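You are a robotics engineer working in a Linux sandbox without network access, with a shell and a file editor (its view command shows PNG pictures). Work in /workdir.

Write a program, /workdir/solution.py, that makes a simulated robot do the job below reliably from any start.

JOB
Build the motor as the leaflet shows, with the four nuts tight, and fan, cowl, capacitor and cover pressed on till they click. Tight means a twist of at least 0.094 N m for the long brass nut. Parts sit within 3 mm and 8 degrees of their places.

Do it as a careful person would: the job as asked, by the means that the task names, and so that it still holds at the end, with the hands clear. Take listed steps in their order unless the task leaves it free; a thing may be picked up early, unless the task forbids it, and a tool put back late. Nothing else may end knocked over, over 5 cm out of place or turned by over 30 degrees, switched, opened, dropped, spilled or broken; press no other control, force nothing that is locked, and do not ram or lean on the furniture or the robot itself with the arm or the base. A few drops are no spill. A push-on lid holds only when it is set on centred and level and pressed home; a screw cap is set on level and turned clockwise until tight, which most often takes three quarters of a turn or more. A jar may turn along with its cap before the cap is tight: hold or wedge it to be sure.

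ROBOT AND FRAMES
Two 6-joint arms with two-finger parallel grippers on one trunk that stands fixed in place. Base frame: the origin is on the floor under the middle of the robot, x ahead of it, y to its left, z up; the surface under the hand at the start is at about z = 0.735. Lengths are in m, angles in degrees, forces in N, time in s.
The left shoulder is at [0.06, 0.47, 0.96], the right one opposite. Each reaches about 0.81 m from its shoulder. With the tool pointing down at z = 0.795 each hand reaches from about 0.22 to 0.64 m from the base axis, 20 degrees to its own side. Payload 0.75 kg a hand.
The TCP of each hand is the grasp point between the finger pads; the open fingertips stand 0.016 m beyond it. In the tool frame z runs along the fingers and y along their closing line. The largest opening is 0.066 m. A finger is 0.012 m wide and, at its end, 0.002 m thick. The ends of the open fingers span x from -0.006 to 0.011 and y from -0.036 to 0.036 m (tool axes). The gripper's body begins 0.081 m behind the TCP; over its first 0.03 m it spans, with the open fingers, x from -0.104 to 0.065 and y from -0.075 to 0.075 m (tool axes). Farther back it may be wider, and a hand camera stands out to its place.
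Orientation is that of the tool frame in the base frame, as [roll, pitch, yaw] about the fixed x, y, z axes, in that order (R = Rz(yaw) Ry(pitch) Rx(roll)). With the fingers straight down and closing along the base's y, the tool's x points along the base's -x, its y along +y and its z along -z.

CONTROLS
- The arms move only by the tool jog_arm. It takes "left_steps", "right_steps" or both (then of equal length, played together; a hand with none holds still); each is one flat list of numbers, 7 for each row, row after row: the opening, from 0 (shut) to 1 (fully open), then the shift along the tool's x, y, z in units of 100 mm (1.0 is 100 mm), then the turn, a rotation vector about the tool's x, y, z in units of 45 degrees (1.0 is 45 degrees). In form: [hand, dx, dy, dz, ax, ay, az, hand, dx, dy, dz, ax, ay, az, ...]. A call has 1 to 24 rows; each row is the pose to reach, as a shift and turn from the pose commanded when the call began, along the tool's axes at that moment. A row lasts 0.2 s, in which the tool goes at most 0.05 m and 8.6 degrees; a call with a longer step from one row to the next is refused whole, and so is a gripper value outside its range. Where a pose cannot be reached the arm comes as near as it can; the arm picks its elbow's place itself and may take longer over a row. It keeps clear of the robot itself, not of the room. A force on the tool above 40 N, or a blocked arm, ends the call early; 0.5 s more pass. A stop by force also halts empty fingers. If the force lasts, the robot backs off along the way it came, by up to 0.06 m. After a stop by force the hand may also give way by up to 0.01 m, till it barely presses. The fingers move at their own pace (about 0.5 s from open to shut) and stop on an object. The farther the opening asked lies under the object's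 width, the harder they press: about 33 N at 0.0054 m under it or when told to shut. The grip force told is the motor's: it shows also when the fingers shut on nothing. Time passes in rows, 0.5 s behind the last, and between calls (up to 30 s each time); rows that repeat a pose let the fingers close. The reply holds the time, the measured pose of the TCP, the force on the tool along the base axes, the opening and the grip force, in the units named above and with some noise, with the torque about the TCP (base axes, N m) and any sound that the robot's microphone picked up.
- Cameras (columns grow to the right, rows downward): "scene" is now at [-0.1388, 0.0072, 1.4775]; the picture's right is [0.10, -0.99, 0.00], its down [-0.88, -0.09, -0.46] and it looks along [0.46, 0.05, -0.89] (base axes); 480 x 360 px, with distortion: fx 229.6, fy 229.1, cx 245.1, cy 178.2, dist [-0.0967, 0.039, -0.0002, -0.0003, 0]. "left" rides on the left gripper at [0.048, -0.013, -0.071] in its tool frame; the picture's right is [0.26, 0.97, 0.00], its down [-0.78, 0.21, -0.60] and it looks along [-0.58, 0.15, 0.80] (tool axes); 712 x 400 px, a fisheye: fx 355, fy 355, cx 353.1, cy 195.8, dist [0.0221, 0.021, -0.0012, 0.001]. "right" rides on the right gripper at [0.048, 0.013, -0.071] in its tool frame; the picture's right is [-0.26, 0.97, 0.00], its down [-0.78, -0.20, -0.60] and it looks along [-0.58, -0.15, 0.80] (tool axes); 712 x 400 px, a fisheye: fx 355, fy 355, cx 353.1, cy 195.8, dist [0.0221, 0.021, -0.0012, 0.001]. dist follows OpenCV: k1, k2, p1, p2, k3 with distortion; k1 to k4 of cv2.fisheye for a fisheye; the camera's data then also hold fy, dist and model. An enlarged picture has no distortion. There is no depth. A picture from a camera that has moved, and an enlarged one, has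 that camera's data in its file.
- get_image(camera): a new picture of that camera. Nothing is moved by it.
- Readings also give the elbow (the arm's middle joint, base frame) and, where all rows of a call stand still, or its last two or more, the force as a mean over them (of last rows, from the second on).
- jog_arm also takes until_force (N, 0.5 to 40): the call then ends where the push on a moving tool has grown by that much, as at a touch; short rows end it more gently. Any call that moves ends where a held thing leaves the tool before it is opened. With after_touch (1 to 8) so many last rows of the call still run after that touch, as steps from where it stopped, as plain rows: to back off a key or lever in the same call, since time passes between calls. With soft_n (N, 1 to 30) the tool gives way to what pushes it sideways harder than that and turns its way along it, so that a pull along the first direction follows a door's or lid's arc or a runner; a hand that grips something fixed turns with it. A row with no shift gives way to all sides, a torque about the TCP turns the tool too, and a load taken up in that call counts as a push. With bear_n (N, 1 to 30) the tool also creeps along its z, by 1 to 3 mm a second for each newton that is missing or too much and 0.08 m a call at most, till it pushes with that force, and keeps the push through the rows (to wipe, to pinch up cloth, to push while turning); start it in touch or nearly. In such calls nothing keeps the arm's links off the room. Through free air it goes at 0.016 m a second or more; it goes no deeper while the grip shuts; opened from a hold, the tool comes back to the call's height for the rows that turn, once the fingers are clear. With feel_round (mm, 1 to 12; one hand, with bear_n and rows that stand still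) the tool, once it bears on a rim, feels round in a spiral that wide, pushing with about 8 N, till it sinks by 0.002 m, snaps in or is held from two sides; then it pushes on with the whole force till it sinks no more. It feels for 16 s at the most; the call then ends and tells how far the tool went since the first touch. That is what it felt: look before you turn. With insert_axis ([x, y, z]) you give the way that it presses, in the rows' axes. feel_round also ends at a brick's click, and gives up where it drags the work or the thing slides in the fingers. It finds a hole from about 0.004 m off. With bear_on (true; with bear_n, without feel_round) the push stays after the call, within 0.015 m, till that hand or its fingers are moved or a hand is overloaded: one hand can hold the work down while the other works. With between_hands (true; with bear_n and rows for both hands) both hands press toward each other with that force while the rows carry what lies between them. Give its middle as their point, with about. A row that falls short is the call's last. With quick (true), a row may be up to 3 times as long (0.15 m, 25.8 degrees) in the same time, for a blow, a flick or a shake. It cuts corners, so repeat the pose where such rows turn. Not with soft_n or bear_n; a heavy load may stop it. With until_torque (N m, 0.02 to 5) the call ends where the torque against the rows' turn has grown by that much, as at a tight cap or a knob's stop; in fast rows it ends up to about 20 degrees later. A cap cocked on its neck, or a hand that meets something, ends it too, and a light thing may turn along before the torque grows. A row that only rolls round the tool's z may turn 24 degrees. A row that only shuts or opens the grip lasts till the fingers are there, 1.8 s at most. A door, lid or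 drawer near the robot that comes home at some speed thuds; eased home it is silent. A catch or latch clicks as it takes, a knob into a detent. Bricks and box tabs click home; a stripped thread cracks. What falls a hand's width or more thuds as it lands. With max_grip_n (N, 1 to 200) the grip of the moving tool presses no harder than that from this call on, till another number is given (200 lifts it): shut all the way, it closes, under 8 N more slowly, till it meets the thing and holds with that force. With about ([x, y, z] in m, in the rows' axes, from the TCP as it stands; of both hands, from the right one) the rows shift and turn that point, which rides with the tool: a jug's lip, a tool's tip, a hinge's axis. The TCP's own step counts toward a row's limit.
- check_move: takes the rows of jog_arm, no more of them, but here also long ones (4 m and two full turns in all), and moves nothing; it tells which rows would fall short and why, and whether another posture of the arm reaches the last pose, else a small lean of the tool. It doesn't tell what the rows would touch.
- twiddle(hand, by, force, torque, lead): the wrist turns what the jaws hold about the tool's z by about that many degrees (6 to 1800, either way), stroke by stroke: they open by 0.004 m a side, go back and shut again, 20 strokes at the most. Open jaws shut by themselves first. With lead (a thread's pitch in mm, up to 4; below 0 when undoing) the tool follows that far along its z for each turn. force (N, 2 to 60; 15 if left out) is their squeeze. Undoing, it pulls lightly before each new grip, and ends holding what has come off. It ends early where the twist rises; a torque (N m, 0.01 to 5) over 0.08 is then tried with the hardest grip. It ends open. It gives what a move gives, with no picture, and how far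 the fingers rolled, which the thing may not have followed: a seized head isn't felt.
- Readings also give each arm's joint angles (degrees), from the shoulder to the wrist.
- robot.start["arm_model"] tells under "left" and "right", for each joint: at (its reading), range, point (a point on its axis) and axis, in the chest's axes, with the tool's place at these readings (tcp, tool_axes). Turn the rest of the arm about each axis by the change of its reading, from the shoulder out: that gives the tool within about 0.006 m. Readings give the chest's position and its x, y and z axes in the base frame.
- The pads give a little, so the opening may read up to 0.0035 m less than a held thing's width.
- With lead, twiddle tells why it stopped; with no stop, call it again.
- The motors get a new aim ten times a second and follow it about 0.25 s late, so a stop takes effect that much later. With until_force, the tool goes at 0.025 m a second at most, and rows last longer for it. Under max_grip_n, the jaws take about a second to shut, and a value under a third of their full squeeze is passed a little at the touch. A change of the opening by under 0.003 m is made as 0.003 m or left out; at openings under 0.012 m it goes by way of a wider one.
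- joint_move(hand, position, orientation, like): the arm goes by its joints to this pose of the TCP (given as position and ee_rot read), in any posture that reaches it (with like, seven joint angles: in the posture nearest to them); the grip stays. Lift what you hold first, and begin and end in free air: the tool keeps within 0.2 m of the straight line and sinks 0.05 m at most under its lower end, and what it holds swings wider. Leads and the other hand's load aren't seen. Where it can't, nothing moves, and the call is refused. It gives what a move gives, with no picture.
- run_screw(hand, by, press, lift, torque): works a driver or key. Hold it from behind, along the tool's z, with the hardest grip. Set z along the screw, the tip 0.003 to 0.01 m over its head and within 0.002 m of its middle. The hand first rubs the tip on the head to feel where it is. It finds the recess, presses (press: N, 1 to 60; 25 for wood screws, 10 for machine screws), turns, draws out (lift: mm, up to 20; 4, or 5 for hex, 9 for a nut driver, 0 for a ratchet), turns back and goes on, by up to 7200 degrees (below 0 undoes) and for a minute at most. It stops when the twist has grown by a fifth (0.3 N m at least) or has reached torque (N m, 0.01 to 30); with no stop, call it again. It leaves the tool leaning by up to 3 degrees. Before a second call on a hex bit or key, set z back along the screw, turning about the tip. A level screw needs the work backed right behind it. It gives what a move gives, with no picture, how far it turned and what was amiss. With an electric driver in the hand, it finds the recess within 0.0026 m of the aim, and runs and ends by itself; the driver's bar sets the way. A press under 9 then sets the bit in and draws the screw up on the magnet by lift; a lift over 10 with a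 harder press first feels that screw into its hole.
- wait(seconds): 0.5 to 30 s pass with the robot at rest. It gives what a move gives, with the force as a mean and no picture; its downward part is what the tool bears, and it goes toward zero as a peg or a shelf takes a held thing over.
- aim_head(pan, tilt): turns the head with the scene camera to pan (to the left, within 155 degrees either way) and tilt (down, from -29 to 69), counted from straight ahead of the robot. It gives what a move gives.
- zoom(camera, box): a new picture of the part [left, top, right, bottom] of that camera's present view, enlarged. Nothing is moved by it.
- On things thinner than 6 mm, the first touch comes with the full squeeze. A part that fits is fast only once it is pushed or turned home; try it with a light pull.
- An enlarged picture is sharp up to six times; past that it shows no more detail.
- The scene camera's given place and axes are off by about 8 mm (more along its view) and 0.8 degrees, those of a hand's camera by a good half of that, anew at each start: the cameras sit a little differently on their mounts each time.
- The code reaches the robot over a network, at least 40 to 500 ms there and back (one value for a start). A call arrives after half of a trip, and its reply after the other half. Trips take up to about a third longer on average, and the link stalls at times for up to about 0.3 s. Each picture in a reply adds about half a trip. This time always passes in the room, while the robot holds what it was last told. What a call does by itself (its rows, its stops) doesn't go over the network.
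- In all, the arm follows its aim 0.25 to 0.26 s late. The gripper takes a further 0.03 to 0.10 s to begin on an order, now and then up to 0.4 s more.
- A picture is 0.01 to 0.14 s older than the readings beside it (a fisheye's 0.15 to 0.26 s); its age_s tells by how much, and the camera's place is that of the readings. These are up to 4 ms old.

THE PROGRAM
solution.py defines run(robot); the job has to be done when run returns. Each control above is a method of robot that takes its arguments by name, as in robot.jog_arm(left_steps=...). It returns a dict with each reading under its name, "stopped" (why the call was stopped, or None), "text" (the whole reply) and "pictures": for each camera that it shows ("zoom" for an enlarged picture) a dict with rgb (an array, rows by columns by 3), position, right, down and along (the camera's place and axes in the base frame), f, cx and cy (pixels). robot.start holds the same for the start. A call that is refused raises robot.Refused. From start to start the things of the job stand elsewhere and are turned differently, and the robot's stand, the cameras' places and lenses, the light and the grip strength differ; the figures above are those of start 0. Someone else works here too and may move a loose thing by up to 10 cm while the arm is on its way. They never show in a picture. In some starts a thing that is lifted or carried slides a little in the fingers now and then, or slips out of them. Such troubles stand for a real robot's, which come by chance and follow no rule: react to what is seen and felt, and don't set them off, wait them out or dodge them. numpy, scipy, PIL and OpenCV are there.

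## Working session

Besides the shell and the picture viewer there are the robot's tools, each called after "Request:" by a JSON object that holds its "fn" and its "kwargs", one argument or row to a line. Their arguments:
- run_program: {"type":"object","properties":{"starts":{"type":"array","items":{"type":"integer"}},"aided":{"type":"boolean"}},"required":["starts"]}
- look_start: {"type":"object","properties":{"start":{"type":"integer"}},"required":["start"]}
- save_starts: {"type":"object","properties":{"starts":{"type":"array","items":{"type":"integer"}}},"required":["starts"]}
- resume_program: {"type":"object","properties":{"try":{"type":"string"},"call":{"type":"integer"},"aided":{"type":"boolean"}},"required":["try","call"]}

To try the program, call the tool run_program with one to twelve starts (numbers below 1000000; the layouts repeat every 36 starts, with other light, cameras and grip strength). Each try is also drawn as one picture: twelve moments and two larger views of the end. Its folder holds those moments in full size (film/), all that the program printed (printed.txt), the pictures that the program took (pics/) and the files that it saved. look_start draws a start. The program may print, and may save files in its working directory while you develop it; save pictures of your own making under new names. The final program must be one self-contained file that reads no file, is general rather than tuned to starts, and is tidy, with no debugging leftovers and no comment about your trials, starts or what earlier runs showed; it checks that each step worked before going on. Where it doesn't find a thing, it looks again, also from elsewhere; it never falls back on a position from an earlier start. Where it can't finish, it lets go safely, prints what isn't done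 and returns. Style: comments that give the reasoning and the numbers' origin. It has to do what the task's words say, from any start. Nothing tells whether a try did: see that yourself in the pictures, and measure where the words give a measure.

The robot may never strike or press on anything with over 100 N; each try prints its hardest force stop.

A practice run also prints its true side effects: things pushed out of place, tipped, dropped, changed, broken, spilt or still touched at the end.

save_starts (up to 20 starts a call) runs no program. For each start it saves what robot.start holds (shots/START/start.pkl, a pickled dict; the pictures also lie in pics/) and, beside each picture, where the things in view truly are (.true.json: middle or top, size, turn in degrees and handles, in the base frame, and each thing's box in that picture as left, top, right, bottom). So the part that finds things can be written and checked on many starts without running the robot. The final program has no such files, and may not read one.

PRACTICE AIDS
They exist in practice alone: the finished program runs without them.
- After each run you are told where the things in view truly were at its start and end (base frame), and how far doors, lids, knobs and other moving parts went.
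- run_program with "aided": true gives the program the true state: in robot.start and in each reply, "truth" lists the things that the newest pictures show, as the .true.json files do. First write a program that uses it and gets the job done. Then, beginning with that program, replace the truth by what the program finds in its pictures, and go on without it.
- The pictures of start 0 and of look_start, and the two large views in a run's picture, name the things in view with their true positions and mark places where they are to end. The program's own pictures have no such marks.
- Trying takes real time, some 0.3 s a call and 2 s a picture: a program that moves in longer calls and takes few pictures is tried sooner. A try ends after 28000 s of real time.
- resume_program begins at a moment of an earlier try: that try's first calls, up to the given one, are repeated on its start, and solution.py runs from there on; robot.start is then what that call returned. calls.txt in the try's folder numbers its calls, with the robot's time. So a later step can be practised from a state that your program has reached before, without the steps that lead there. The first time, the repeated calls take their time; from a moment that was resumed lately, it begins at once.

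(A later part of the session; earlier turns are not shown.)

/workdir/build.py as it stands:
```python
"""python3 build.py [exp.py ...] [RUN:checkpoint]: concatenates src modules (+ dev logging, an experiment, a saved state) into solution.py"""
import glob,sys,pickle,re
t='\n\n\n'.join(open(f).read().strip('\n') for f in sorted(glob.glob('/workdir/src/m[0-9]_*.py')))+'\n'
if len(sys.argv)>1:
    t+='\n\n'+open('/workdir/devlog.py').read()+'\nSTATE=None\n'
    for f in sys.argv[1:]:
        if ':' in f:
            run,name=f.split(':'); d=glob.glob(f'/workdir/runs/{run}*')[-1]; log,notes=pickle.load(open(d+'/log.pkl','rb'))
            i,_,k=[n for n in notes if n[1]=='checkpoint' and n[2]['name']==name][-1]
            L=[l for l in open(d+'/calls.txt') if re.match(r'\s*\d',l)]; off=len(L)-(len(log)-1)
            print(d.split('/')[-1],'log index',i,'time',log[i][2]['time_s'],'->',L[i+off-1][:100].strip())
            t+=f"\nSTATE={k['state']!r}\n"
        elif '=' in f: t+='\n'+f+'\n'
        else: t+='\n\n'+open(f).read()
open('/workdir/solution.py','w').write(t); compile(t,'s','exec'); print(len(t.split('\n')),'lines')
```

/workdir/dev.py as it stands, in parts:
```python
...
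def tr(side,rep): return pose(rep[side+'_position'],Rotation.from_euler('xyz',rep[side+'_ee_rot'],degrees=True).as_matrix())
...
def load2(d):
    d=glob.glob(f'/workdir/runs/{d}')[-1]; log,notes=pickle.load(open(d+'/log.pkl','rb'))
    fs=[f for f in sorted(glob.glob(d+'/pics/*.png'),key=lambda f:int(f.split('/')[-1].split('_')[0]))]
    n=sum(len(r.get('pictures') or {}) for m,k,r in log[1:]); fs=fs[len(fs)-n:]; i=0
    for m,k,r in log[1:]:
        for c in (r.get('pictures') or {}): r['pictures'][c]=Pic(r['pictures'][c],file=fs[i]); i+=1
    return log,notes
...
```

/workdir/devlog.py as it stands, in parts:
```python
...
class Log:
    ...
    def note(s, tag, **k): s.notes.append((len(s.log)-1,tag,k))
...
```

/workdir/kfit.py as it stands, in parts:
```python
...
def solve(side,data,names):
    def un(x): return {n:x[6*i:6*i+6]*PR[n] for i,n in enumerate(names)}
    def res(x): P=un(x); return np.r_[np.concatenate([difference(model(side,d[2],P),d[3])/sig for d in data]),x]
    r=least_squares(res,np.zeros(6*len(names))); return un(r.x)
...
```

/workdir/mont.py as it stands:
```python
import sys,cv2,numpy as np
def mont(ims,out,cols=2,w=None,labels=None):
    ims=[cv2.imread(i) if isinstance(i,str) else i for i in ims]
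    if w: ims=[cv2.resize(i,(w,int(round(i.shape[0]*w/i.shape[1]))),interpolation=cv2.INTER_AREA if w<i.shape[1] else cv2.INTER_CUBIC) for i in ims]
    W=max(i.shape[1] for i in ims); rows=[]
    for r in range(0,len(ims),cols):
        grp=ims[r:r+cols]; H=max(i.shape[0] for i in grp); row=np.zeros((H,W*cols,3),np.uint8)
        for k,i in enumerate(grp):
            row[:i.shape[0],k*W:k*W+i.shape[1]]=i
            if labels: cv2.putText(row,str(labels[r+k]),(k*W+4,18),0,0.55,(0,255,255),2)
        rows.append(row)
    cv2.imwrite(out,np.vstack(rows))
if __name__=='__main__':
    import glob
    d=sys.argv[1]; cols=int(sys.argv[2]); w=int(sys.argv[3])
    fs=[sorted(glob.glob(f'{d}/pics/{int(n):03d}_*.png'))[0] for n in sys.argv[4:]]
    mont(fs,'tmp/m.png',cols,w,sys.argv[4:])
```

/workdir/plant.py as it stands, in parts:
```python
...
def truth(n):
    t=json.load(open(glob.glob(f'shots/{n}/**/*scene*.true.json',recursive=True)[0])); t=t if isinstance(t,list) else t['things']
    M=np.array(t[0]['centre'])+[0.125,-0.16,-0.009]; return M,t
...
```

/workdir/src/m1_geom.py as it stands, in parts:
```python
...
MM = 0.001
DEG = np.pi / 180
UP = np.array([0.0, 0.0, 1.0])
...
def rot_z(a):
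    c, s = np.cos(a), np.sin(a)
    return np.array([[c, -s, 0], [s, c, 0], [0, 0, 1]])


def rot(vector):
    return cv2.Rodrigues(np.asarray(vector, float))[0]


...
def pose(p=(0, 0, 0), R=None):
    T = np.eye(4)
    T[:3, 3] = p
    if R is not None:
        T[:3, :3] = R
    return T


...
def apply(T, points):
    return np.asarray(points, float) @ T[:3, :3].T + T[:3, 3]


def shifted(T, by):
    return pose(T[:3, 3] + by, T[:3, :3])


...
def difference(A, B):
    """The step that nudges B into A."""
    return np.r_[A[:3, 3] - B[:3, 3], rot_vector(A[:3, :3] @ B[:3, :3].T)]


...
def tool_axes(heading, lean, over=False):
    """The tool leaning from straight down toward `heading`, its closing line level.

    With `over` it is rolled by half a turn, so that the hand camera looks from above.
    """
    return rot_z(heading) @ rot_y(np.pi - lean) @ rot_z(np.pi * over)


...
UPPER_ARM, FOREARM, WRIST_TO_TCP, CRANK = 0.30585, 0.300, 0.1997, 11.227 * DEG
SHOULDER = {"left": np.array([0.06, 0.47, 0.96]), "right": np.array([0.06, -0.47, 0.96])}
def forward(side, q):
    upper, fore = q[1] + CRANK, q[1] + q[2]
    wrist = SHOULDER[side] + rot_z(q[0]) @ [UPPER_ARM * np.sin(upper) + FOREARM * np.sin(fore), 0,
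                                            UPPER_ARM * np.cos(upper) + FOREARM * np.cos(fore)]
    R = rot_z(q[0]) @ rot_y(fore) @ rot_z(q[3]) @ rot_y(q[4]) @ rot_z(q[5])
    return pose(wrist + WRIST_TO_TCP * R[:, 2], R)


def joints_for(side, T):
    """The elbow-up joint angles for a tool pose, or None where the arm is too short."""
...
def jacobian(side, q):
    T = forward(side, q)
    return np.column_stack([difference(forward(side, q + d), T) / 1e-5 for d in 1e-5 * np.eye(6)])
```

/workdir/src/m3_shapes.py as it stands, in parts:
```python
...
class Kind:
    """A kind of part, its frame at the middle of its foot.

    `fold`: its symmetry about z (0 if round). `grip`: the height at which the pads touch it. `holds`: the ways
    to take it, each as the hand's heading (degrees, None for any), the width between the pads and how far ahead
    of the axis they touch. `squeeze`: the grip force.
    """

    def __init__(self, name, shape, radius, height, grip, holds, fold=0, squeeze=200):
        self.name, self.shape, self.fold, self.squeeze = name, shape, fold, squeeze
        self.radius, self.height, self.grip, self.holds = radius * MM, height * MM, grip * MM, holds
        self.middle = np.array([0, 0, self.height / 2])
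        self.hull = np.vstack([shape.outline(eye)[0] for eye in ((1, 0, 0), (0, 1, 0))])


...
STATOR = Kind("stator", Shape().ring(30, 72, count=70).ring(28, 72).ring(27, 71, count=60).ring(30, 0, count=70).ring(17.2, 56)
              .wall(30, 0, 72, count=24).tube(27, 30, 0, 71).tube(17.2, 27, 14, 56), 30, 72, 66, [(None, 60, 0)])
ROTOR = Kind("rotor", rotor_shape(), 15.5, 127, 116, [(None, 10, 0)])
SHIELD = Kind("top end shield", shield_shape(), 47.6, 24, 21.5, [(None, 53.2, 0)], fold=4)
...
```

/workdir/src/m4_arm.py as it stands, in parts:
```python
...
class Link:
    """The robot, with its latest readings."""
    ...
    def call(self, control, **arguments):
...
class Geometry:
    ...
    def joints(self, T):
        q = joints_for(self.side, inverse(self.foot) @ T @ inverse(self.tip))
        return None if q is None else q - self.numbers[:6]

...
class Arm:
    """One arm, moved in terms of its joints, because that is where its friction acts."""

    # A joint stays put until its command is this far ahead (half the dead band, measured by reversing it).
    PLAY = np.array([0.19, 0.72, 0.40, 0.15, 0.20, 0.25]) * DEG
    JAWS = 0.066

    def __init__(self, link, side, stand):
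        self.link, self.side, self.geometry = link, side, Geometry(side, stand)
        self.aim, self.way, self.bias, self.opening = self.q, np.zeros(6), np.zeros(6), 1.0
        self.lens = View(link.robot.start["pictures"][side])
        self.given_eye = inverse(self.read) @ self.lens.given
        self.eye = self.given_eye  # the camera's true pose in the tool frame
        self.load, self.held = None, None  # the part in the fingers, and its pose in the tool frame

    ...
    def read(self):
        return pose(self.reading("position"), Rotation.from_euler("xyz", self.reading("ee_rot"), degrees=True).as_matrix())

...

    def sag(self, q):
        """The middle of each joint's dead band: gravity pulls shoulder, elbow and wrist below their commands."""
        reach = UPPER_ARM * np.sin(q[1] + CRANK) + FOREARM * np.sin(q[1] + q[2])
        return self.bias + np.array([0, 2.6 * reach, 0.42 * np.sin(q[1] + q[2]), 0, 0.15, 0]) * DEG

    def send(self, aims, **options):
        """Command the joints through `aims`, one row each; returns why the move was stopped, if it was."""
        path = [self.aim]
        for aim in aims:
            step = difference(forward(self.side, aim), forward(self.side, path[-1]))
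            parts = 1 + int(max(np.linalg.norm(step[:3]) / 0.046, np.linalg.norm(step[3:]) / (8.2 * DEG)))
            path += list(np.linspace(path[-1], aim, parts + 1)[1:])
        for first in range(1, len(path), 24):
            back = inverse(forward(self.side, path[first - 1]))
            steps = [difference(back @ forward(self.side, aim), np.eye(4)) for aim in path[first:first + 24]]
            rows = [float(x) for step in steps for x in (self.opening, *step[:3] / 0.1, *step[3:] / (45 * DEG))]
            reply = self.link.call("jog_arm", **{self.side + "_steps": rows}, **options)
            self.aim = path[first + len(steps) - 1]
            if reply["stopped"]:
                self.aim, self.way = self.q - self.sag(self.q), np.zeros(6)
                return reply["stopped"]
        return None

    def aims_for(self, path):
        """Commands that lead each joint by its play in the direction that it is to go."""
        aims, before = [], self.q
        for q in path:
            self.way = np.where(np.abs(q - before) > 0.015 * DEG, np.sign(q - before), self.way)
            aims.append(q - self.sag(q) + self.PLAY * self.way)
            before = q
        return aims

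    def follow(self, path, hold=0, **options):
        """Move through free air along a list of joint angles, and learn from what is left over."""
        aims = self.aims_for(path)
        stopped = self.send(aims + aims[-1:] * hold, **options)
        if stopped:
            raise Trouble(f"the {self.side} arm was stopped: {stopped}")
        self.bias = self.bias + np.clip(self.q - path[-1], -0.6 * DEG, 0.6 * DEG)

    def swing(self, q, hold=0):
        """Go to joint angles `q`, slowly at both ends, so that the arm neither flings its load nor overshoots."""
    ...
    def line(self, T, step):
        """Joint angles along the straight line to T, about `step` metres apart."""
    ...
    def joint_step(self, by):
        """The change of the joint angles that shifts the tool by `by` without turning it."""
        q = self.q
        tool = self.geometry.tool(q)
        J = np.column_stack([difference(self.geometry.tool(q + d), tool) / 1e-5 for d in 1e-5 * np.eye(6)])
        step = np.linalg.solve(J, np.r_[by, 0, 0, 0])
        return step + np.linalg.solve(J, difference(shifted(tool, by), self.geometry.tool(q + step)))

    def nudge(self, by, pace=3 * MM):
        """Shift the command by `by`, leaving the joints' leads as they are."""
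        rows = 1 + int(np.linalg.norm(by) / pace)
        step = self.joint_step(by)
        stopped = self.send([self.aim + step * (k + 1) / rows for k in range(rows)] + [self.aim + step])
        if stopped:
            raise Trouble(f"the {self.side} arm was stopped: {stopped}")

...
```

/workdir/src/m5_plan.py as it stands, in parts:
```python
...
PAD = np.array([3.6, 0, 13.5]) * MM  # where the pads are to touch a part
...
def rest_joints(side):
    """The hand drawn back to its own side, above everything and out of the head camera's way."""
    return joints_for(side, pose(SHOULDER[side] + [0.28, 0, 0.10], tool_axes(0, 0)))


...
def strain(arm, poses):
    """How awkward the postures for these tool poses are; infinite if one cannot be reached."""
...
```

Request:
{"fn": "resume_program", "kwargs": {
  "try": "010_start0",
  "call": 225,
  "aided": true
}}

```text
start 0: the program ran to its end; ended at 591 s after 83 calls; force stops 0; side effects: mo stator is still touched; picture: runs/011_start0/film.png
truly, at the start (base frame, m): wave spring middle [0.267, 0.21, 0.756], turned -90.0 degrees; small ball bearing middle [0.267, 0.27, 0.757], turned -90.0 degrees; small ball bearing middle [0.267, 0.33, 0.757], turned -90.0 degrees; small stator middle [0.416, 0.22, 0.783], turned 41.0 degrees; small rotor middle [0.416, 0.309, 0.81], turned 132.0 degrees; top end shield middle [0.224, 0.099, 0.759], turned -162.0 degrees; tie rod washer middle [0.262, -0.1, 0.756], turned -90.0 degrees; tie rod washer middle [0.262, -0.148, 0.756], turned -90.0 degrees; tie rod washer middle [0.262, -0.196, 0.756], turned -90.0 degrees; tie rod washer middle [0.262, -0.244, 0.756], turned -90.0 degrees; slinger ring middle [0.477, 0.33, 0.755], turned -90.0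 degrees; long brass nut middle [0.312, 0.235, 0.756], turned -49.0 degrees; long brass nut middle [0.384, -0.2, 0.756], turned 6.0 degrees; long brass nut middle [0.493, -0.274, 0.756], turned 135.0 degrees; long brass nut middle [0.309, -0.303, 0.756], turned 55.0 degrees; cooling fan middle [0.544, -0.207, 0.754], turned -161.0 degrees
truly, at the end (base frame, m): wave spring middle [0.392, 0.05, 0.79], turned 155.0 degrees; small ball bearing middle [0.392, 0.05, 0.799], turned 134.0 degrees; small ball bearing middle [0.267, 0.33, 0.757], turned -90.0 degrees; small stator middle [0.807, 0.568, 0.778], turned 86.0 degrees; small rotor middle [0.416, 0.309, 0.81], turned 132.0 degrees; top end shield middle [0.224, 0.099, 0.759], turned -162.0 degrees; tie rod washer middle [0.262, -0.1, 0.756], turned -90.0 degrees; tie rod washer middle [0.262, -0.148, 0.756], turned -90.0 degrees; tie rod washer middle [0.262, -0.196, 0.756], turned -90.0 degrees; tie rod washer middle [0.262, -0.244, 0.756], turned -90.0 degrees; long brass nut middle [0.344, 0.289, 0.756], turned -58.0 degrees; long brass nut middle [0.384, -0.2, 0.756], turned 6.0 degrees; long brass nut middle [0.493, -0.274, 0.756], turned 135.0 degrees; long brass nut middle [0.309, -0.303, 0.756], turned 55.0 degrees; cooling fan middle [0.544, -0.207, 0.754], turned -161.0 degrees; fan cowl middle [0.443, -0.111, 0.763], turned 177.0 degrees
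[ 8. 22. 70. -0. 75.  0.] load r 0.518 z 0.969 [0.83 0.9  1.95 2.95 2.76 2.86 3.22 3.11] [2.5, -0.5, -7.4]
[ 8. 33. 54. -0. 75. -0.] load r 0.583 z 0.962 [0.99 1.23 2.32 3.16 3.51 3.32 3.49 3.15] [7.2, 0.6, -4.7]
[ 8. 40. 44. -0. 75.  0.] load r 0.621 z 0.952 [1.63 1.62 2.68 3.63 3.61 3.52 3.53 3.22] [10.7, 0.3, -4.0]
[ 8. 48. 35.  0. 75. -0.] load r 0.650 z 0.928 [0.78 0.45 2.01 3.16 3.49 3.99 3.56 3.46] [6.2, 0.8, -7.1]
[ 8. 57. 27. -0. 75.  0.] load r 0.665 z 0.877 [0.85 1.74 2.38 3.86 4.28 5.51 6.32 7.23] [28.5, 3.7, -7.5]
the left arm was stopped: stopped in row 4 (left hand): the arm was blocked; the commanded pose is now the measured one
[ 8. 60. 30. -0. 62.  0.] load r 0.703 z 0.847 [1.76 1.48 2.88 3.89 4.9  6.09 6.85 7.57] [26.4, 3.5, -10.0]
the left arm was stopped: stopped in row 5 (left hand): the arm was blocked; the commanded pose is now the measured one
[ 8. 64. 32.  0. 48. -0.] load r 0.736 z 0.815 [1.54 1.73 3.07 3.91 4.98 5.96 7.   7.84] [25.0, 4.1, -13.6]
the left arm was stopped: stopped in row 7 (left hand): the arm was blocked; the commanded pose is now the measured one
[ 8. 68. 30. -0. 43. -0.] load r 0.748 z 0.788 [1.97 1.96 3.14 4.16 5.39 6.08 7.   8.14] [18.9, 2.4, -13.4]
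the left arm was stopped: stopped in row 7 (left hand): the arm was blocked; the commanded pose is now the measured one
[ 8. 71. 29. -0. 35.  0.] load r 0.770 z 0.781 [1.28 0.42 1.44 2.09 2.57 3.84 4.87 5.77] [25.7, 3.5, -15.6]
calls 84 real 136 cpu 0
```

```bash
cd /workdir && cat > sagfit.py <<'E'
from dev import *
def aims(log,side,C=None):
    out={}
    for i,(n,k,r) in enumerate(log):
        if n=='joint_move' and k['hand']==side: C=pose(k['position'],Rotation.from_euler('xyz',k['orientation'],degrees=True).as_matrix())
        if n=='jog_arm' and side+'_steps' in k and C is not None:
            row=np.array(k[side+'_steps']).reshape(-1,7); C=C@pose(row[-1,1:4]*.1,rot(row[-1,4:]*45*DEG))
            if r['stopped']: C=tr(side,r); continue
            out[i]=(joints_for(side,C),joints_for(side,tr(side,r)),row,r)
    return out
if __name__=='__main__':
  rows=[]
  for d in ('010_start0','010_start4','007_start0','007_start4','007_start15'):
    log,notes=load2(d)
    for side in SHOULDER:
        A=aims(log,side); prev=None
        for i,(a,q,row,r) in A.items():
            if prev is not None and a is not None:
                w=r[side+'_gripper_width']; load=0 if r[side+'_finger_force']<5 else 1 if w>.055 else 2 if w<.012 else 0
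                F=np.array(r[side+'_contact_force'])
                rows.append((d,side,load,a,q,q-prev,len(row),np.linalg.norm(F)))
            prev=q
  for j in range(6):
    X=[];Y=[];S=[]
    for d,side,load,a,q,dq,n,F in rows:
        if abs(dq[j])<.25*DEG or abs(dq[j])>3*DEG and n<4: continue
        T=forward(side,q); J=jacobian(side,q); g=-J[2,j]   # lever of the TCP
        up,fo=q[1]+CRANK,q[1]+q[2]; Jw=J[3:,j]; hand=-np.cross(Jw,T[:3,2])[2]; off=-np.cross(Jw,T[:3,0])[2]
        slow=abs(dq[j])/n<.6*DEG
        X.append([np.sin(up)*(j==1),np.sin(fo)*(j in(1,2)),hand,off,g*(load==1),g*(load==2),-np.sign(dq[j]),-np.sign(dq[j])*(not slow),(j==0)]); Y.append((q-a)[j]/DEG); S.append(d+side)
    X=np.array(X);Y=np.array(Y); c=least_squares(lambda c:np.r_[X@c-Y,.01*c],np.zeros(X.shape[1]),loss='soft_l1',f_scale=.2).x; res=X@c-Y
    print(j,len(Y),'up fo hand off stator rotor band fast',c,'mad sd %.2f'%(1.48*np.median(np.abs(res))))
    S=np.array(S); print('    per arm bias/band',[(round(float(np.median(-res[S==s])),2),round(float(np.median((-res*X[:,6])[S==s])),2)) for s in sorted(set(S))])
E
python3 sagfit.py; python3 - <<'E'
exec(open('/workdir/plant.py').read().split("if __name__")[0])
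for n in range(20):
    M,t=truth(n); out=[]
    for x in t:
        if x['name'] in('small stator','small rotor'):
            c=np.array(x['centre']); out.append('%s r %.3f/%.3f'%(((c-M)*1000).round(),*[np.hypot(*(c-SHOULDER[s])[:2]) for s in SHOULDER]))
    print(n,M[:2],'%.3f/%.3f'%tuple(np.hypot(*(M-SHOULDER[s])[:2]) for s in SHOULDER),out)
E
```

```text
0 266 up fo hand off stator rotor band fast [ 0.    0.    0.    0.    0.    0.    0.28 -0.    0.  ] mad sd 0.10
    per arm bias/band [(-0.03, -0.02), (0.01, 0.07), (-0.01, 0.03), (0.03, -0.03), (0.01, -0.06), (0.02, 0.06), (-0.01, -0.03), (-0.02, 0.02), (-0.01, -0.03), (0.01, 0.05)]
1 409 up fo hand off stator rotor band fast [ 0.97  0.52  0.07  0.02  1.76  0.99  0.68 -0.01  0.  ] mad sd 0.25
    per arm bias/band [(0.08, -0.17), (0.02, -0.01), (0.05, -0.04), (0.08, -0.12), (0.01, 0.04), (0.11, 0.02), (0.04, 0.03), (-0.17, -0.04), (-0.13, 0.18), (-0.09, 0.09)]
2 464 up fo hand off stator rotor band fast [ 0.    0.62  0.13 -0.03  1.04  0.25  0.41  0.03  0.  ] mad sd 0.27
    per arm bias/band [(0.04, -0.06), (-0.0, -0.02), (-0.04, -0.07), (0.0, -0.04), (0.08, 0.06), (-0.04, -0.04), (0.02, 0.0), (0.09, 0.09), (-0.02, -0.02), (-0.05, 0.21)]
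3 376 up fo hand off stator rotor band fast [ 0.    0.    0.31 -0.12  3.14 -2.47  0.06  0.05  0.  ] mad sd 0.15
    per arm bias/band [(0.02, -0.01), (-0.02, 0.03), (0.07, -0.02), (-0.05, 0.04), (-0.03, -0.02), (-0.05, -0.0), (-0.06, 0.01), (0.0, -0.01), (-0.03, -0.03), (0.03, 0.05)]
4 522 up fo hand off stator rotor band fast [0.   0.   0.35 0.04 3.12 3.06 0.09 0.01 0.  ] mad sd 0.22
    per arm bias/band [(-0.05, -0.02), (-0.05, 0.01), (-0.02, 0.01), (-0.04, -0.0), (-0.16, -0.05), (-0.11, -0.03), (-0.0, 0.01), (-0.01, -0.11), (0.06, 0.08), (0.05, -0.0)]
5 414 up fo hand off stator rotor band fast [ 0.    0.    0.    0.53  0.   -0.    0.19  0.1   0.  ] mad sd 0.21
    per arm bias/band [(0.02, 0.05), (0.01, 0.05), (-0.01, -0.01), (0.04, -0.08), (0.03, -0.05), (0.01, 0.02), (-0.01, 0.04), (-0.09, 0.14), (0.03, -0.09), (-0.03, 0.03)]
0 [0.39 0.05] 0.535/0.617 ['[ 24. 170.  36.] r 0.435/0.776', '[ 24. 259.  63.] r 0.391/0.856']
1 [0.49 0.05] 0.603/0.676 ['[-136.   88.   36.] r 0.445/0.676', '[ 26. 257.  63.] r 0.486/0.902']
2 [0.49 0.05] 0.603/0.676 ['[ 20. 206.  36.] r 0.500/0.855', '[109. 338.  63.] r 0.547/1.014']
3 [0.44 0.1 ] 0.532/0.686 ['[151. -83.  36.] r 0.699/0.722', '[-55. 374.  63.] r 0.327/0.999']
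4 [0.54 0.  ] 0.673/0.673 ['[118.  74.  36.] r 0.719/0.810', '[ 97. 345.  63.] r 0.592/1.000']
5 [ 0.54 -0.05] 0.709/0.639 ['[-141.  102.   36.] r 0.539/0.624', '[ 96. 371.  63.] r 0.597/0.980']
6 [0.49 0.  ] 0.638/0.638 ['[173.  12.  32.] r 0.759/0.774', '[138. 361.  63.] r 0.580/1.008']
7 [ 0.54 -0.05] 0.709/0.639 ['[-134.   75.   36.] r 0.565/0.605', '[-12. 310.  63.] r 0.515/0.868']
8 [0.44 0.  ] 0.606/0.606 ['[ 32. 200.  36.] r 0.494/0.788', '[ 15. 305.  63.] r 0.430/0.871']
9 [ 0.54 -0.05] 0.709/0.639 ['[149.  96.  36.] r 0.760/0.815', '[-94. 354.  63.] r 0.422/0.866']
10 [0.49 0.05] 0.603/0.676 ['[-130.  -51.   36.] r 0.560/0.558', '[ 61. 358.  63.] r 0.497/1.007']
11 [0.44 0.05] 0.568/0.645 ['[ 79. 170.  36.] r 0.524/0.830', '[-126.  366.   63.] r 0.262/0.922']
12 [ 0.49 -0.05] 0.676/0.603 ['[-164.   50.   36.] r 0.541/0.541', '[-55. 348.  63.] r 0.414/0.856']
13 [ 0.49 -0.05] 0.676/0.603 ['[147. 257.  36.] r 0.636/0.891', '[ 31. 308.  63.] r 0.509/0.863']
14 [0.44 0.  ] 0.606/0.606 ['[-51. 189.  36.] r 0.434/0.737', '[ 20. 261.  63.] r 0.453/0.834']
15 [ 0.44 -0.1 ] 0.686/0.532 ['[-49. 153.  36.] r 0.534/0.620', '[-113.  333.   63.] r 0.359/0.753']
16 [ 0.49 -0.05] 0.676/0.603 ['[-166.   85.   36.] r 0.510/0.571', '[ -3. 370.  63.] r 0.454/0.899']
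17 [0.44 0.05] 0.568/0.645 ['[152. 302.  36.] r 0.547/0.980', '[ 31. 269.  63.] r 0.440/0.891']
18 [0.44 0.  ] 0.606/0.606 ['[174. -85.  32.] r 0.786/0.676', '[138. 291.  63.] r 0.550/0.922']
19 [ 0.44 -0.1 ] 0.686/0.532 ['[-127.   19.   36.] r 0.607/0.465', '[-112.  326.   63.] r 0.364/0.747']
```

```bash
cd /workdir && python3 - <<'E'
from sagfit import *
R=[];Q=[]
for d in ('010_start0','010_start4','007_start0','007_start4','007_start15'):
    log,notes=load2(d)
    for side in SHOULDER:
        A=aims(log,side); prev=None
        for i,(a,q,row,r) in A.items():
            if prev is not None and a is not None and not (r[side+'_finger_force']>25):
                dq=q-prev
                if (np.abs(dq[[1,2]])>.3*DEG).all():
                    up,fo=q[1]+CRANK,q[1]+q[2]; J=jacobian(side,q); T=forward(side,q); hand=-np.cross(J[3:].T,T[:3,2])[:,2]; off=-np.cross(J[3:].T,T[:3,0])[:,2]
                    m=np.array([0,.97*np.sin(up)+.52*np.sin(fo),.62*np.sin(fo),0,0,0])+hand*[0,.07,.13,.31,.35,0]+off*[0,0,0,-.12,0,.53]-np.sign(dq)*[.28,.68,.41,.08,.09,.22]
                    e=(q-a)-m*DEG; c=J@e; Rz=rot_z(-q[0]); R.append(np.r_[e/DEG,Rz@c[:3]/MM,Rz@c[3:]/DEG]); Q.append((len(row),q[2]/DEG,np.abs(dq).max()/DEG,abs(dq[0])/DEG))
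            prev=q
R=np.array(R);Q=np.array(Q); print(len(R))
for name,k in (('all',Q[:,0]>0),('long',Q[:,2]>10),('short',Q[:,2]<3),('straight',Q[:,1]<62),('bent',Q[:,1]>90)):
    print(name,k.sum(),1.48*np.median(np.abs(R[k]-np.median(R[k],0)),0))
k=(np.abs(R[:,:6])<.9).all(1); print(np.corrcoef(R[k][:,[1,2,4,6,8,10]].T))
# steady rotor descent
log,notes=load2('010_start0'); A=aims(log,'left')
for i in range(288,311):
    if i in A: a,q,row,r=A[i]; e=difference(forward('left',q),forward('left',a)); Rz=rot_z(-q[0]); print(i,np.degrees(q-a),Rz@e[:3]/MM,Rz@e[3:]/DEG)
E
```

```text
322
all 322 [0.12 0.25 0.27 0.16 0.22 0.22 0.79 0.85 1.6  0.13 0.22 0.22]
long 219 [0.11 0.24 0.29 0.14 0.21 0.21 0.86 0.67 1.41 0.12 0.22 0.22]
short 73 [0.21 0.23 0.22 0.23 0.25 0.28 0.71 1.7  1.89 0.16 0.23 0.33]
straight 108 [0.13 0.25 0.4  0.18 0.28 0.22 0.76 1.11 1.08 0.14 0.2  0.22]
bent 155 [0.12 0.23 0.2  0.14 0.2  0.24 0.8  0.68 1.36 0.11 0.28 0.22]
[[ 1.   -0.55  0.39  0.26 -0.66  0.68]
 [-0.55  1.   -0.75 -0.69 -0.18 -0.03]
 [ 0.39 -0.75  1.    0.2   0.15  0.36]
 [ 0.26 -0.69  0.2   1.    0.3  -0.37]
 [-0.66 -0.18  0.15  0.3   1.   -0.71]
 [ 0.68 -0.03  0.36 -0.37 -0.71  1.  ]]
289 [ 0.32  1.05 -0.02 -0.22  0.47  0.24] [-1.73  2.26 -9.79] [-0.18  1.48  0.09]
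290 [ 0.35  0.99  0.31 -0.22  0.19  0.2 ] [ -2.22   2.5  -10.99] [-0.18  1.47  0.17]
291 [ 0.31  1.01  0.28 -0.22  0.2   0.18] [ -2.18   2.15 -10.99] [-0.19  1.47  0.16]
292 [ 0.33  0.9   0.36 -0.23  0.23  0.22] [ -2.6    2.33 -10.49] [-0.19  1.47  0.14]
293 [ 0.3   0.83  0.36 -0.12  0.29  0.17] [-2.87  2.37 -9.89] [-0.1   1.47  0.13]
294 [ 0.31  0.78  0.34 -0.13  0.17  0.21] [-2.35  2.41 -9.19] [-0.1   1.27  0.11]
295 [ 0.27  0.95  0.06 -0.13  0.37  0.17] [-1.94  2.02 -9.39] [-0.1   1.37  0.1 ]
296 [ 0.29  0.81  0.43 -0.15  0.04  0.25] [-2.43  2.26 -9.99] [-0.1   1.27  0.08]
297 [ 0.29  0.82  0.33 -0.15  0.24  0.25] [-2.69  2.16 -9.58] [-0.11  1.37  0.06]
298 [ 0.29  0.92  0.14 -0.15  0.33  0.26] [-2.23  2.13 -9.48] [-0.11  1.37  0.04]
299 [ 0.25  0.78  0.53  0.07 -0.04  0.08] [ -2.74   2.51 -10.28] [0.08 1.27 0.15]
300 [0.26 0.79 0.38 0.06 0.11 0.11] [-2.59  2.59 -9.58] [0.08 1.27 0.13]
301 [0.18 0.86 0.33 0.07 0.18 0.04] [-2.71  1.86 -9.97] [0.07 1.37 0.11]
302 [0.15 0.85 0.22 0.06 0.2  0.03] [-2.32  1.6  -9.27] [0.07 1.27 0.1 ]
303 [0.18 0.96 0.02 0.05 0.39 0.07] [-2.17  1.82 -9.27] [0.06 1.37 0.08]
304 [0.14 0.94 0.1  0.16 0.34 0.01] [-2.35  1.8  -9.47] [0.15 1.37 0.07]
305 [0.13 0.84 0.12 0.15 0.32 0.02] [-2.32  1.72 -8.67] [0.15 1.27 0.05]
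306 [0.12 0.74 0.31 0.15 0.22 0.04] [-2.85  1.59 -8.77] [0.15 1.27 0.03]
307 [0.13 0.77 0.21 0.14 0.29 0.07] [-2.69  1.67 -8.57] [0.14 1.27 0.02]
308 [0.15 0.85 0.31 0.12 0.11 0.11] [-2.66  1.74 -9.76] [ 0.14  1.27 -0.  ]
309 [0.11 0.87 0.24 0.23 0.16 0.05] [-2.57  1.74 -9.56] [ 0.23  1.27 -0.01]
310 [0.1  0.81 0.3  0.22 0.16 0.06] [-2.82  1.63 -9.36] [ 0.22  1.27 -0.03]
```

```bash
cd /workdir && python3 - <<'E'
p='src/m4_arm.py'; t=open(p).read()
t=t.replace("PLAY = np.array([0.19, 0.72, 0.40, 0.15, 0.20, 0.25]) * DEG","PLAY = np.array([0.26, 0.72, 0.42, 0.08, 0.09, 0.22]) * DEG")
a=t.index("    def sag(self, q):"); b=t.index("    def send(")
t=t[:a]+'''    def sag(self, q, weight=None):
        """The middle of each joint's dead band: how far gravity pulls it from its command (fitted to readings)."""
        weight = (self.load.kind.weight if self.load else 0) if weight is None else weight
        upper, fore = np.sin(q[1] + CRANK), np.sin(q[1] + q[2])
        J, R = jacobian(self.side, q), forward(self.side, q)[:3, :3]
        hand, housing = (-np.cross(J[3:].T, R[:, k])[:, 2] for k in (2, 0))
        own = (np.array([0, 0.97 * upper + 0.52 * fore, 0.62 * fore, 0, 0, 0])
               + hand * [0, 0.07, 0.13, 0.31, 0.35, 0] + housing * [0, 0, 0, -0.12, 0, 0.53])
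        return own * DEG - weight * J[2] / self.STIFFNESS

'''+t[b:]
t=t.replace("    JAWS = 0.066\n","    STIFFNESS = np.array([43, 140, 170, 60, 70, 10])  # N m per radian\n    JAWS = 0.066\n")
t=t.replace("aims.append(q - self.sag(q) + self.PLAY * self.way)","aims.append(q - self.sag(q) - self.bias + self.PLAY * self.way)")
t=t.replace("self.aim, self.way = self.q - self.sag(self.q), np.zeros(6)","self.aim, self.way = self.q, np.zeros(6)")
t=t.replace("        self.bias = self.bias + np.clip(self.q - path[-1], -0.6 * DEG, 0.6 * DEG)\n","")
t=t.replace(" - self.bias + self.PLAY"," + self.PLAY").replace("self.aim, self.way, self.bias, self.opening = self.q, np.zeros(6), np.zeros(6), 1.0","self.aim, self.way, self.opening = self.q, np.zeros(6), 1.0")
t=t.replace('"""Move through free air along a list of joint angles, and learn from what is left over."""','"""Move through free air along a list of joint angles."""')
open(p,'w').write(t)
p='src/m3_shapes.py'; t=open(p).read()
t=t.replace("fold=0, squeeze=200):\n        self.name, self.shape, self.fold, self.squeeze = name, shape, fold, squeeze","fold=0, squeeze=200, weight=0.0):\n        self.name, self.shape, self.fold, self.squeeze, self.weight = name, shape, fold, squeeze, weight")
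t=t.replace("30, 72, 66, [(None, 60, 0)])","30, 72, 66, [(None, 60, 0)], weight=4.3)").replace("[(None, 10, 0)])","[(None, 10, 0)], weight=2.2)")
t=t.replace("`squeeze`: the grip force.","`squeeze`: the grip force. `weight`: in N, where it matters.")
open(p,'w').write(t)
E
cat > exp6.py <<'E'
def main(robot):
    link=Link(robot); A={s:Arm(link,s,np.eye(4)) for s in SHOULDER}
    for s,arm in A.items():
        q=rest_joints(s); T=forward(s,q)
        link.call('joint_move',hand=s,position=[float(x) for x in T[:3,3]],orientation=[float(x) for x in Rotation.from_matrix(T[:3,:3]).as_euler('xyz',degrees=True)]); arm.aim=q
    seed=int(robot.start['left_position'][0]*1e4); rng=np.random.default_rng(seed); s=('left','right')[seed%2]; arm=A[s]; m=1 if s=='left' else -1
    point=PAD; E={}
    def wrist(miss):
        q=arm.q; J=jacobian(s,q); T=forward(s,q); Jp=J[:3]+np.cross(J[3:].T,T[:3,:3]@point).T
        d=np.zeros(6); d[3:]=np.linalg.solve(np.vstack([Jp[:2,3:],J[5,3:]]).T@np.vstack([Jp[:2,3:],J[5,3:]])+1e-4*np.eye(3),np.vstack([Jp[:2,3:],J[5,3:]]).T@np.r_[miss[:2],0]); return d
    for trial in range(8):
        while True:
            r=rng.uniform(.53,.68); az=m*rng.uniform(-25,15)*DEG; T=pose(SHOULDER[s]+[r*np.cos(az),r*np.sin(az),rng.uniform(-.06,-.03)],tool_axes(az+rng.uniform(-45,45)*DEG,rng.uniform(0,45)*DEG))
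            if T[0,3]<.62 and strain(arm,[T,shifted(T,[0,0,.04])])<1.5: break
            az=m*rng.uniform(25,45)*DEG; T=pose(SHOULDER[s]+[r*np.cos(az),r*np.sin(az),rng.uniform(-.16,-.03)],tool_axes(az+rng.uniform(-45,45)*DEG,rng.uniform(0,45)*DEG))
            if T[2,3]>.88 and strain(arm,[T,shifted(T,[0,0,.04])])<1.5: break
        target=apply(T,point); Rz=rot_z(-arm.geometry.joints(T)[0]); now=lambda: apply(arm.tool,point)
        for method in 'AB':
            arm.swing(arm.geometry.joints(shifted(T,np.r_[rng.uniform(-5,5,2),40]*MM))); out=[]
            if method=='B':
                arm.follow(arm.line(shifted(T,[0,0,.006]),10*MM),hold=1); out.append(now()-target-[0,0,.006])
                for k in range(3):
                    d=wrist(target-now()); arm.send([arm.aim+d]*2); out.append(now()-target-[0,0,.006])
                arm.nudge([0,0,(target-now())[2]+.002]); out.append(now()-target-[0,0,.002])
                d=wrist(target-now()); arm.send([arm.aim+d]*2); out.append(now()-target-[0,0,.002])
            else:
                o=Rz.T@[1,0,0]; aside=Rz.T@[0,1,0]
                rad=max((-.3,-.15,0,.15,.3),key=lambda k:(lambda d:min(abs(d[1])/.1,abs(d[2])/.08,1)-.5*abs(k))(arm.joint_step(-(UP+k*o)*MM)/DEG))
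                slant=UP+rad*o+.15*aside
                arm.follow(arm.line(shifted(T,.026*slant),15*MM)); arm.follow(arm.line(shifted(T,.016*slant),4*MM),hold=1); out.append(now()-target-.016*slant)
                for left in (.011,.007,.004,.002,0):
                    arm.nudge(target+left*slant-now()); out.append(now()-target-left*slant)
            arm.nudge([0,0,-.002]); arm.nudge([0,0,-.002]); out.append(now()-target+[0,0,.004-.002*(method=='B')])
            E.setdefault(method,[]).append(np.array(out)@Rz.T/MM); robot.note('trial',method=method,e=E[method][-1],q=arm.q)
    for k,v in E.items():
        v=np.sqrt(np.mean(np.square(v),0)); print(k,'radial',v[:,0].round(1),'side',v[:,1].round(1),'up',v[:,2].round(1))
E
python3 build.py exp6.py
```

```text
1396 lines
```

Request:
{"fn": "run_program", "kwargs": {
  "starts": [4,7,9]
}}

```text
start 4: the program ran to its end; ended at 183 s after 154 calls; force stops 0; side effects: none; picture: runs/012_start4/film.png
truly, at the start (base frame, m): wave spring middle [0.417, 0.16, 0.756], turned -90.0 degrees; small ball bearing middle [0.417, 0.22, 0.757], turned -90.0 degrees; small ball bearing middle [0.417, 0.28, 0.757], turned -90.0 degrees; small stator middle [0.66, 0.074, 0.783], turned 40.0 degrees; small rotor middle [0.639, 0.345, 0.81], turned 41.0 degrees; top end shield middle [0.532, 0.181, 0.759], turned -131.0 degrees; tie rod washer middle [0.412, -0.15, 0.756], turned -90.0 degrees; tie rod washer middle [0.412, -0.198, 0.756], turned -90.0 degrees; tie rod washer middle [0.412, -0.246, 0.756], turned -90.0 degrees; tie rod washer middle [0.412, -0.294, 0.756], turned -90.0 degrees; slinger ring middle [0.627, 0.28, 0.755], turned -90.0 degrees; long brass nut middle [0.382,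 0.097, 0.756], turned 123.0 degrees; long brass nut middle [0.568, -0.214, 0.756], turned -14.0 degrees; long brass nut middle [0.639, -0.176, 0.756], turned 13.0 degrees; long brass nut middle [0.378, -0.367, 0.756], turned 161.0 degrees; cooling fan middle [0.385, -0.089, 0.754], turned 55.0 degrees
truly, at the end (base frame, m): wave spring middle [0.417, 0.16, 0.756], turned -90.0 degrees; small ball bearing middle [0.417, 0.22, 0.757], turned -90.0 degrees; small ball bearing middle [0.417, 0.28, 0.757], turned -90.0 degrees; small stator middle [0.66, 0.074, 0.783], turned 40.0 degrees; small rotor middle [0.639, 0.345, 0.81], turned 41.0 degrees; top end shield middle [0.532, 0.181, 0.759], turned -131.0 degrees; tie rod washer middle [0.412, -0.15, 0.756], turned -90.0 degrees; tie rod washer middle [0.412, -0.198, 0.756], turned -90.0 degrees; tie rod washer middle [0.412, -0.246, 0.756], turned -90.0 degrees; tie rod washer middle [0.412, -0.294, 0.756], turned -90.0 degrees; slinger ring middle [0.627, 0.28, 0.755], turned -90.0 degrees; long brass nut middle [0.382, 0.097, 0.756], turned 123.0 degrees; long brass nut middle [0.378, -0.367, 0.756], turned 161.0 degrees; cooling fan middle [0.385, -0.089, 0.754], turned 55.0 degrees; fan cowl middle [0.694, -0.29, 0.763], turned 98.0 degrees; white capacitor middle [0.624, -0.212, 0.773], turned 171.0 degrees
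A radial [0.4 0.5 0.4 0.7 0.6 0.4 0.9] side [0.6 0.8 0.9 0.4 0.3 0.3 0.5] up [0.8 0.5 1.  1.2 1.1 0.8 1.8]
B radial [1.  0.6 0.6 0.8 0.7 0.6 1.2] side [0.6 0.8 0.9 0.7 0.6 0.6 0.6] up [0.7 1.4 1.8 2.5 1.3 0.9 2.7]
calls 155 real 139 cpu 1

start 7: the program ran to its end; ended at 241 s after 154 calls; force stops 0; side effects: none; picture: runs/012_start7/film.png
truly, at the start (base frame, m): wave spring middle [0.417, 0.11, 0.756], turned -90.0 degrees; small ball bearing middle [0.417, 0.17, 0.757], turned -90.0 degrees; small ball bearing middle [0.417, 0.23, 0.757], turned -90.0 degrees; small stator middle [0.408, 0.025, 0.783], turned -6.0 degrees; small rotor middle [0.53, 0.26, 0.81], turned -84.0 degrees; top end shield middle [0.691, 0.302, 0.759], turned -122.0 degrees; tie rod washer middle [0.412, -0.2, 0.756], turned -90.0 degrees; tie rod washer middle [0.412, -0.248, 0.756], turned -90.0 degrees; tie rod washer middle [0.412, -0.296, 0.756], turned -90.0 degrees; tie rod washer middle [0.412, -0.344, 0.756], turned -90.0 degrees; slinger ring middle [0.627, 0.23, 0.755], turned -90.0 degrees; long brass nut middle [0.491, 0.108, 0.756], turned -147.0 degrees; long brass nut middle [0.408, -0.043, 0.756], turned -44.0 degrees; long brass nut middle [0.37, -0.105, 0.756], turned -180.0 degrees; cooling fan middle [0.67, -0.181, 0.754], turned -117.0 degrees; fan cowl middle [0.62, -0.308, 0.763], turned 143.0 degrees
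truly, at the end (base frame, m): wave spring middle [0.417, 0.11, 0.756], turned -90.0 degrees; small ball bearing middle [0.417, 0.17, 0.757], turned -90.0 degrees; small ball bearing middle [0.417, 0.23, 0.757], turned -90.0 degrees; small stator middle [0.408, 0.025, 0.783], turned -6.0 degrees; small rotor middle [0.53, 0.26, 0.81], turned -84.0 degrees; top end shield middle [0.691, 0.302, 0.759], turned -122.0 degrees; tie rod washer middle [0.412, -0.2, 0.756], turned -90.0 degrees; tie rod washer middle [0.412, -0.248, 0.756], turned -90.0 degrees; tie rod washer middle [0.412, -0.296, 0.756], turned -90.0 degrees; tie rod washer middle [0.412, -0.344, 0.756], turned -90.0 degrees; slinger ring middle [0.627, 0.23, 0.755], turned -90.0 degrees; long brass nut middle [0.491, 0.108, 0.756], turned -147.0 degrees; long brass nut middle [0.408, -0.043, 0.756], turned -44.0 degrees; long brass nut middle [0.37, -0.105, 0.756], turned -180.0 degrees; cooling fan middle [0.67, -0.181, 0.754], turned -117.0 degrees; fan cowl middle [0.62, -0.308, 0.763], turned 143.0 degrees
A radial [0.8 0.9 0.9 1.  0.6 1.4 1.6] side [0.6 0.8 1.  0.7 0.9 0.9 0.9] up [1.2 1.7 2.2 1.5 2.8 1.7 2.8]
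B radial [1.  1.1 0.9 0.8 0.9 0.7 1.5] side [0.5 0.4 0.5 0.6 0.7 0.7 0.9] up [1.2 2.9 3.3 3.5 2.  1.5 2.9]
calls 155 real 182 cpu 1

start 9: the program ran to its end; ended at 196 s after 154 calls; force stops 0; side effects: none; picture: runs/012_start9/film.png
truly, at the start (base frame, m): wave spring middle [0.417, 0.11, 0.756], turned -90.0 degrees; small ball bearing middle [0.417, 0.17, 0.757], turned -90.0 degrees; small ball bearing middle [0.417, 0.23, 0.757], turned -90.0 degrees; small stator middle [0.691, 0.046, 0.783], turned 91.0 degrees; small rotor middle [0.448, 0.304, 0.81], turned 59.0 degrees; top end shield middle [0.566, 0.128, 0.759], turned 120.0 degrees; tie rod washer middle [0.412, -0.2, 0.756], turned -90.0 degrees; tie rod washer middle [0.412, -0.248, 0.756], turned -90.0 degrees; tie rod washer middle [0.412, -0.296, 0.756], turned -90.0 degrees; tie rod washer middle [0.412, -0.344, 0.756], turned -90.0 degrees; slinger ring middle [0.627, 0.23, 0.755], turned -90.0 degrees; long brass nut middle [0.69, -0.337, 0.756], turned 32.0 degrees; long brass nut middle [0.531, -0.191, 0.756], turned 136.0 degrees; long brass nut middle [0.415, -0.138, 0.756], turned 170.0 degrees; long brass nut middle [0.497, -0.174, 0.756], turned 95.0 degrees; cooling fan middle [0.666, -0.148, 0.754], turned 55.0 degrees
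truly, at the end (base frame, m): wave spring middle [0.417, 0.11, 0.756], turned -90.0 degrees; small ball bearing middle [0.417, 0.17, 0.757], turned -90.0 degrees; small ball bearing middle [0.417, 0.23, 0.757], turned -90.0 degrees; small stator middle [0.691, 0.046, 0.783], turned 91.0 degrees; small rotor middle [0.448, 0.304, 0.81], turned 59.0 degrees; top end shield middle [0.566, 0.128, 0.759], turned 120.0 degrees; tie rod washer middle [0.412, -0.2, 0.756], turned -90.0 degrees; tie rod washer middle [0.412, -0.248, 0.756], turned -90.0 degrees; tie rod washer middle [0.412, -0.296, 0.756], turned -90.0 degrees; tie rod washer middle [0.412, -0.344, 0.756], turned -90.0 degrees; slinger ring middle [0.627, 0.23, 0.755], turned -90.0 degrees; long brass nut middle [0.69, -0.337, 0.756], turned 32.0 degrees; long brass nut middle [0.415, -0.138, 0.756], turned 170.0 degrees; long brass nut middle [0.497, -0.174, 0.756], turned 95.0 degrees; cooling fan middle [0.666, -0.148, 0.754], turned 55.0 degrees; fan cowl middle [0.512, -0.258, 0.763], turned 175.0 degrees
A radial [0.4 0.3 0.4 0.4 0.8 1.3 1. ] side [0.6 0.3 0.4 0.3 0.2 0.3 0.4] up [0.8 1.  0.6 0.7 1.1 2.4 1.9]
B radial [0.4 0.7 0.6 0.5 0.8 0.4 0.7] side [0.4 0.4 0.5 0.5 0.5 0.7 0.6] up [1.1 1.6 1.7 1.7 1.4 0.7 2.2]
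calls 155 real 145 cpu 1
```

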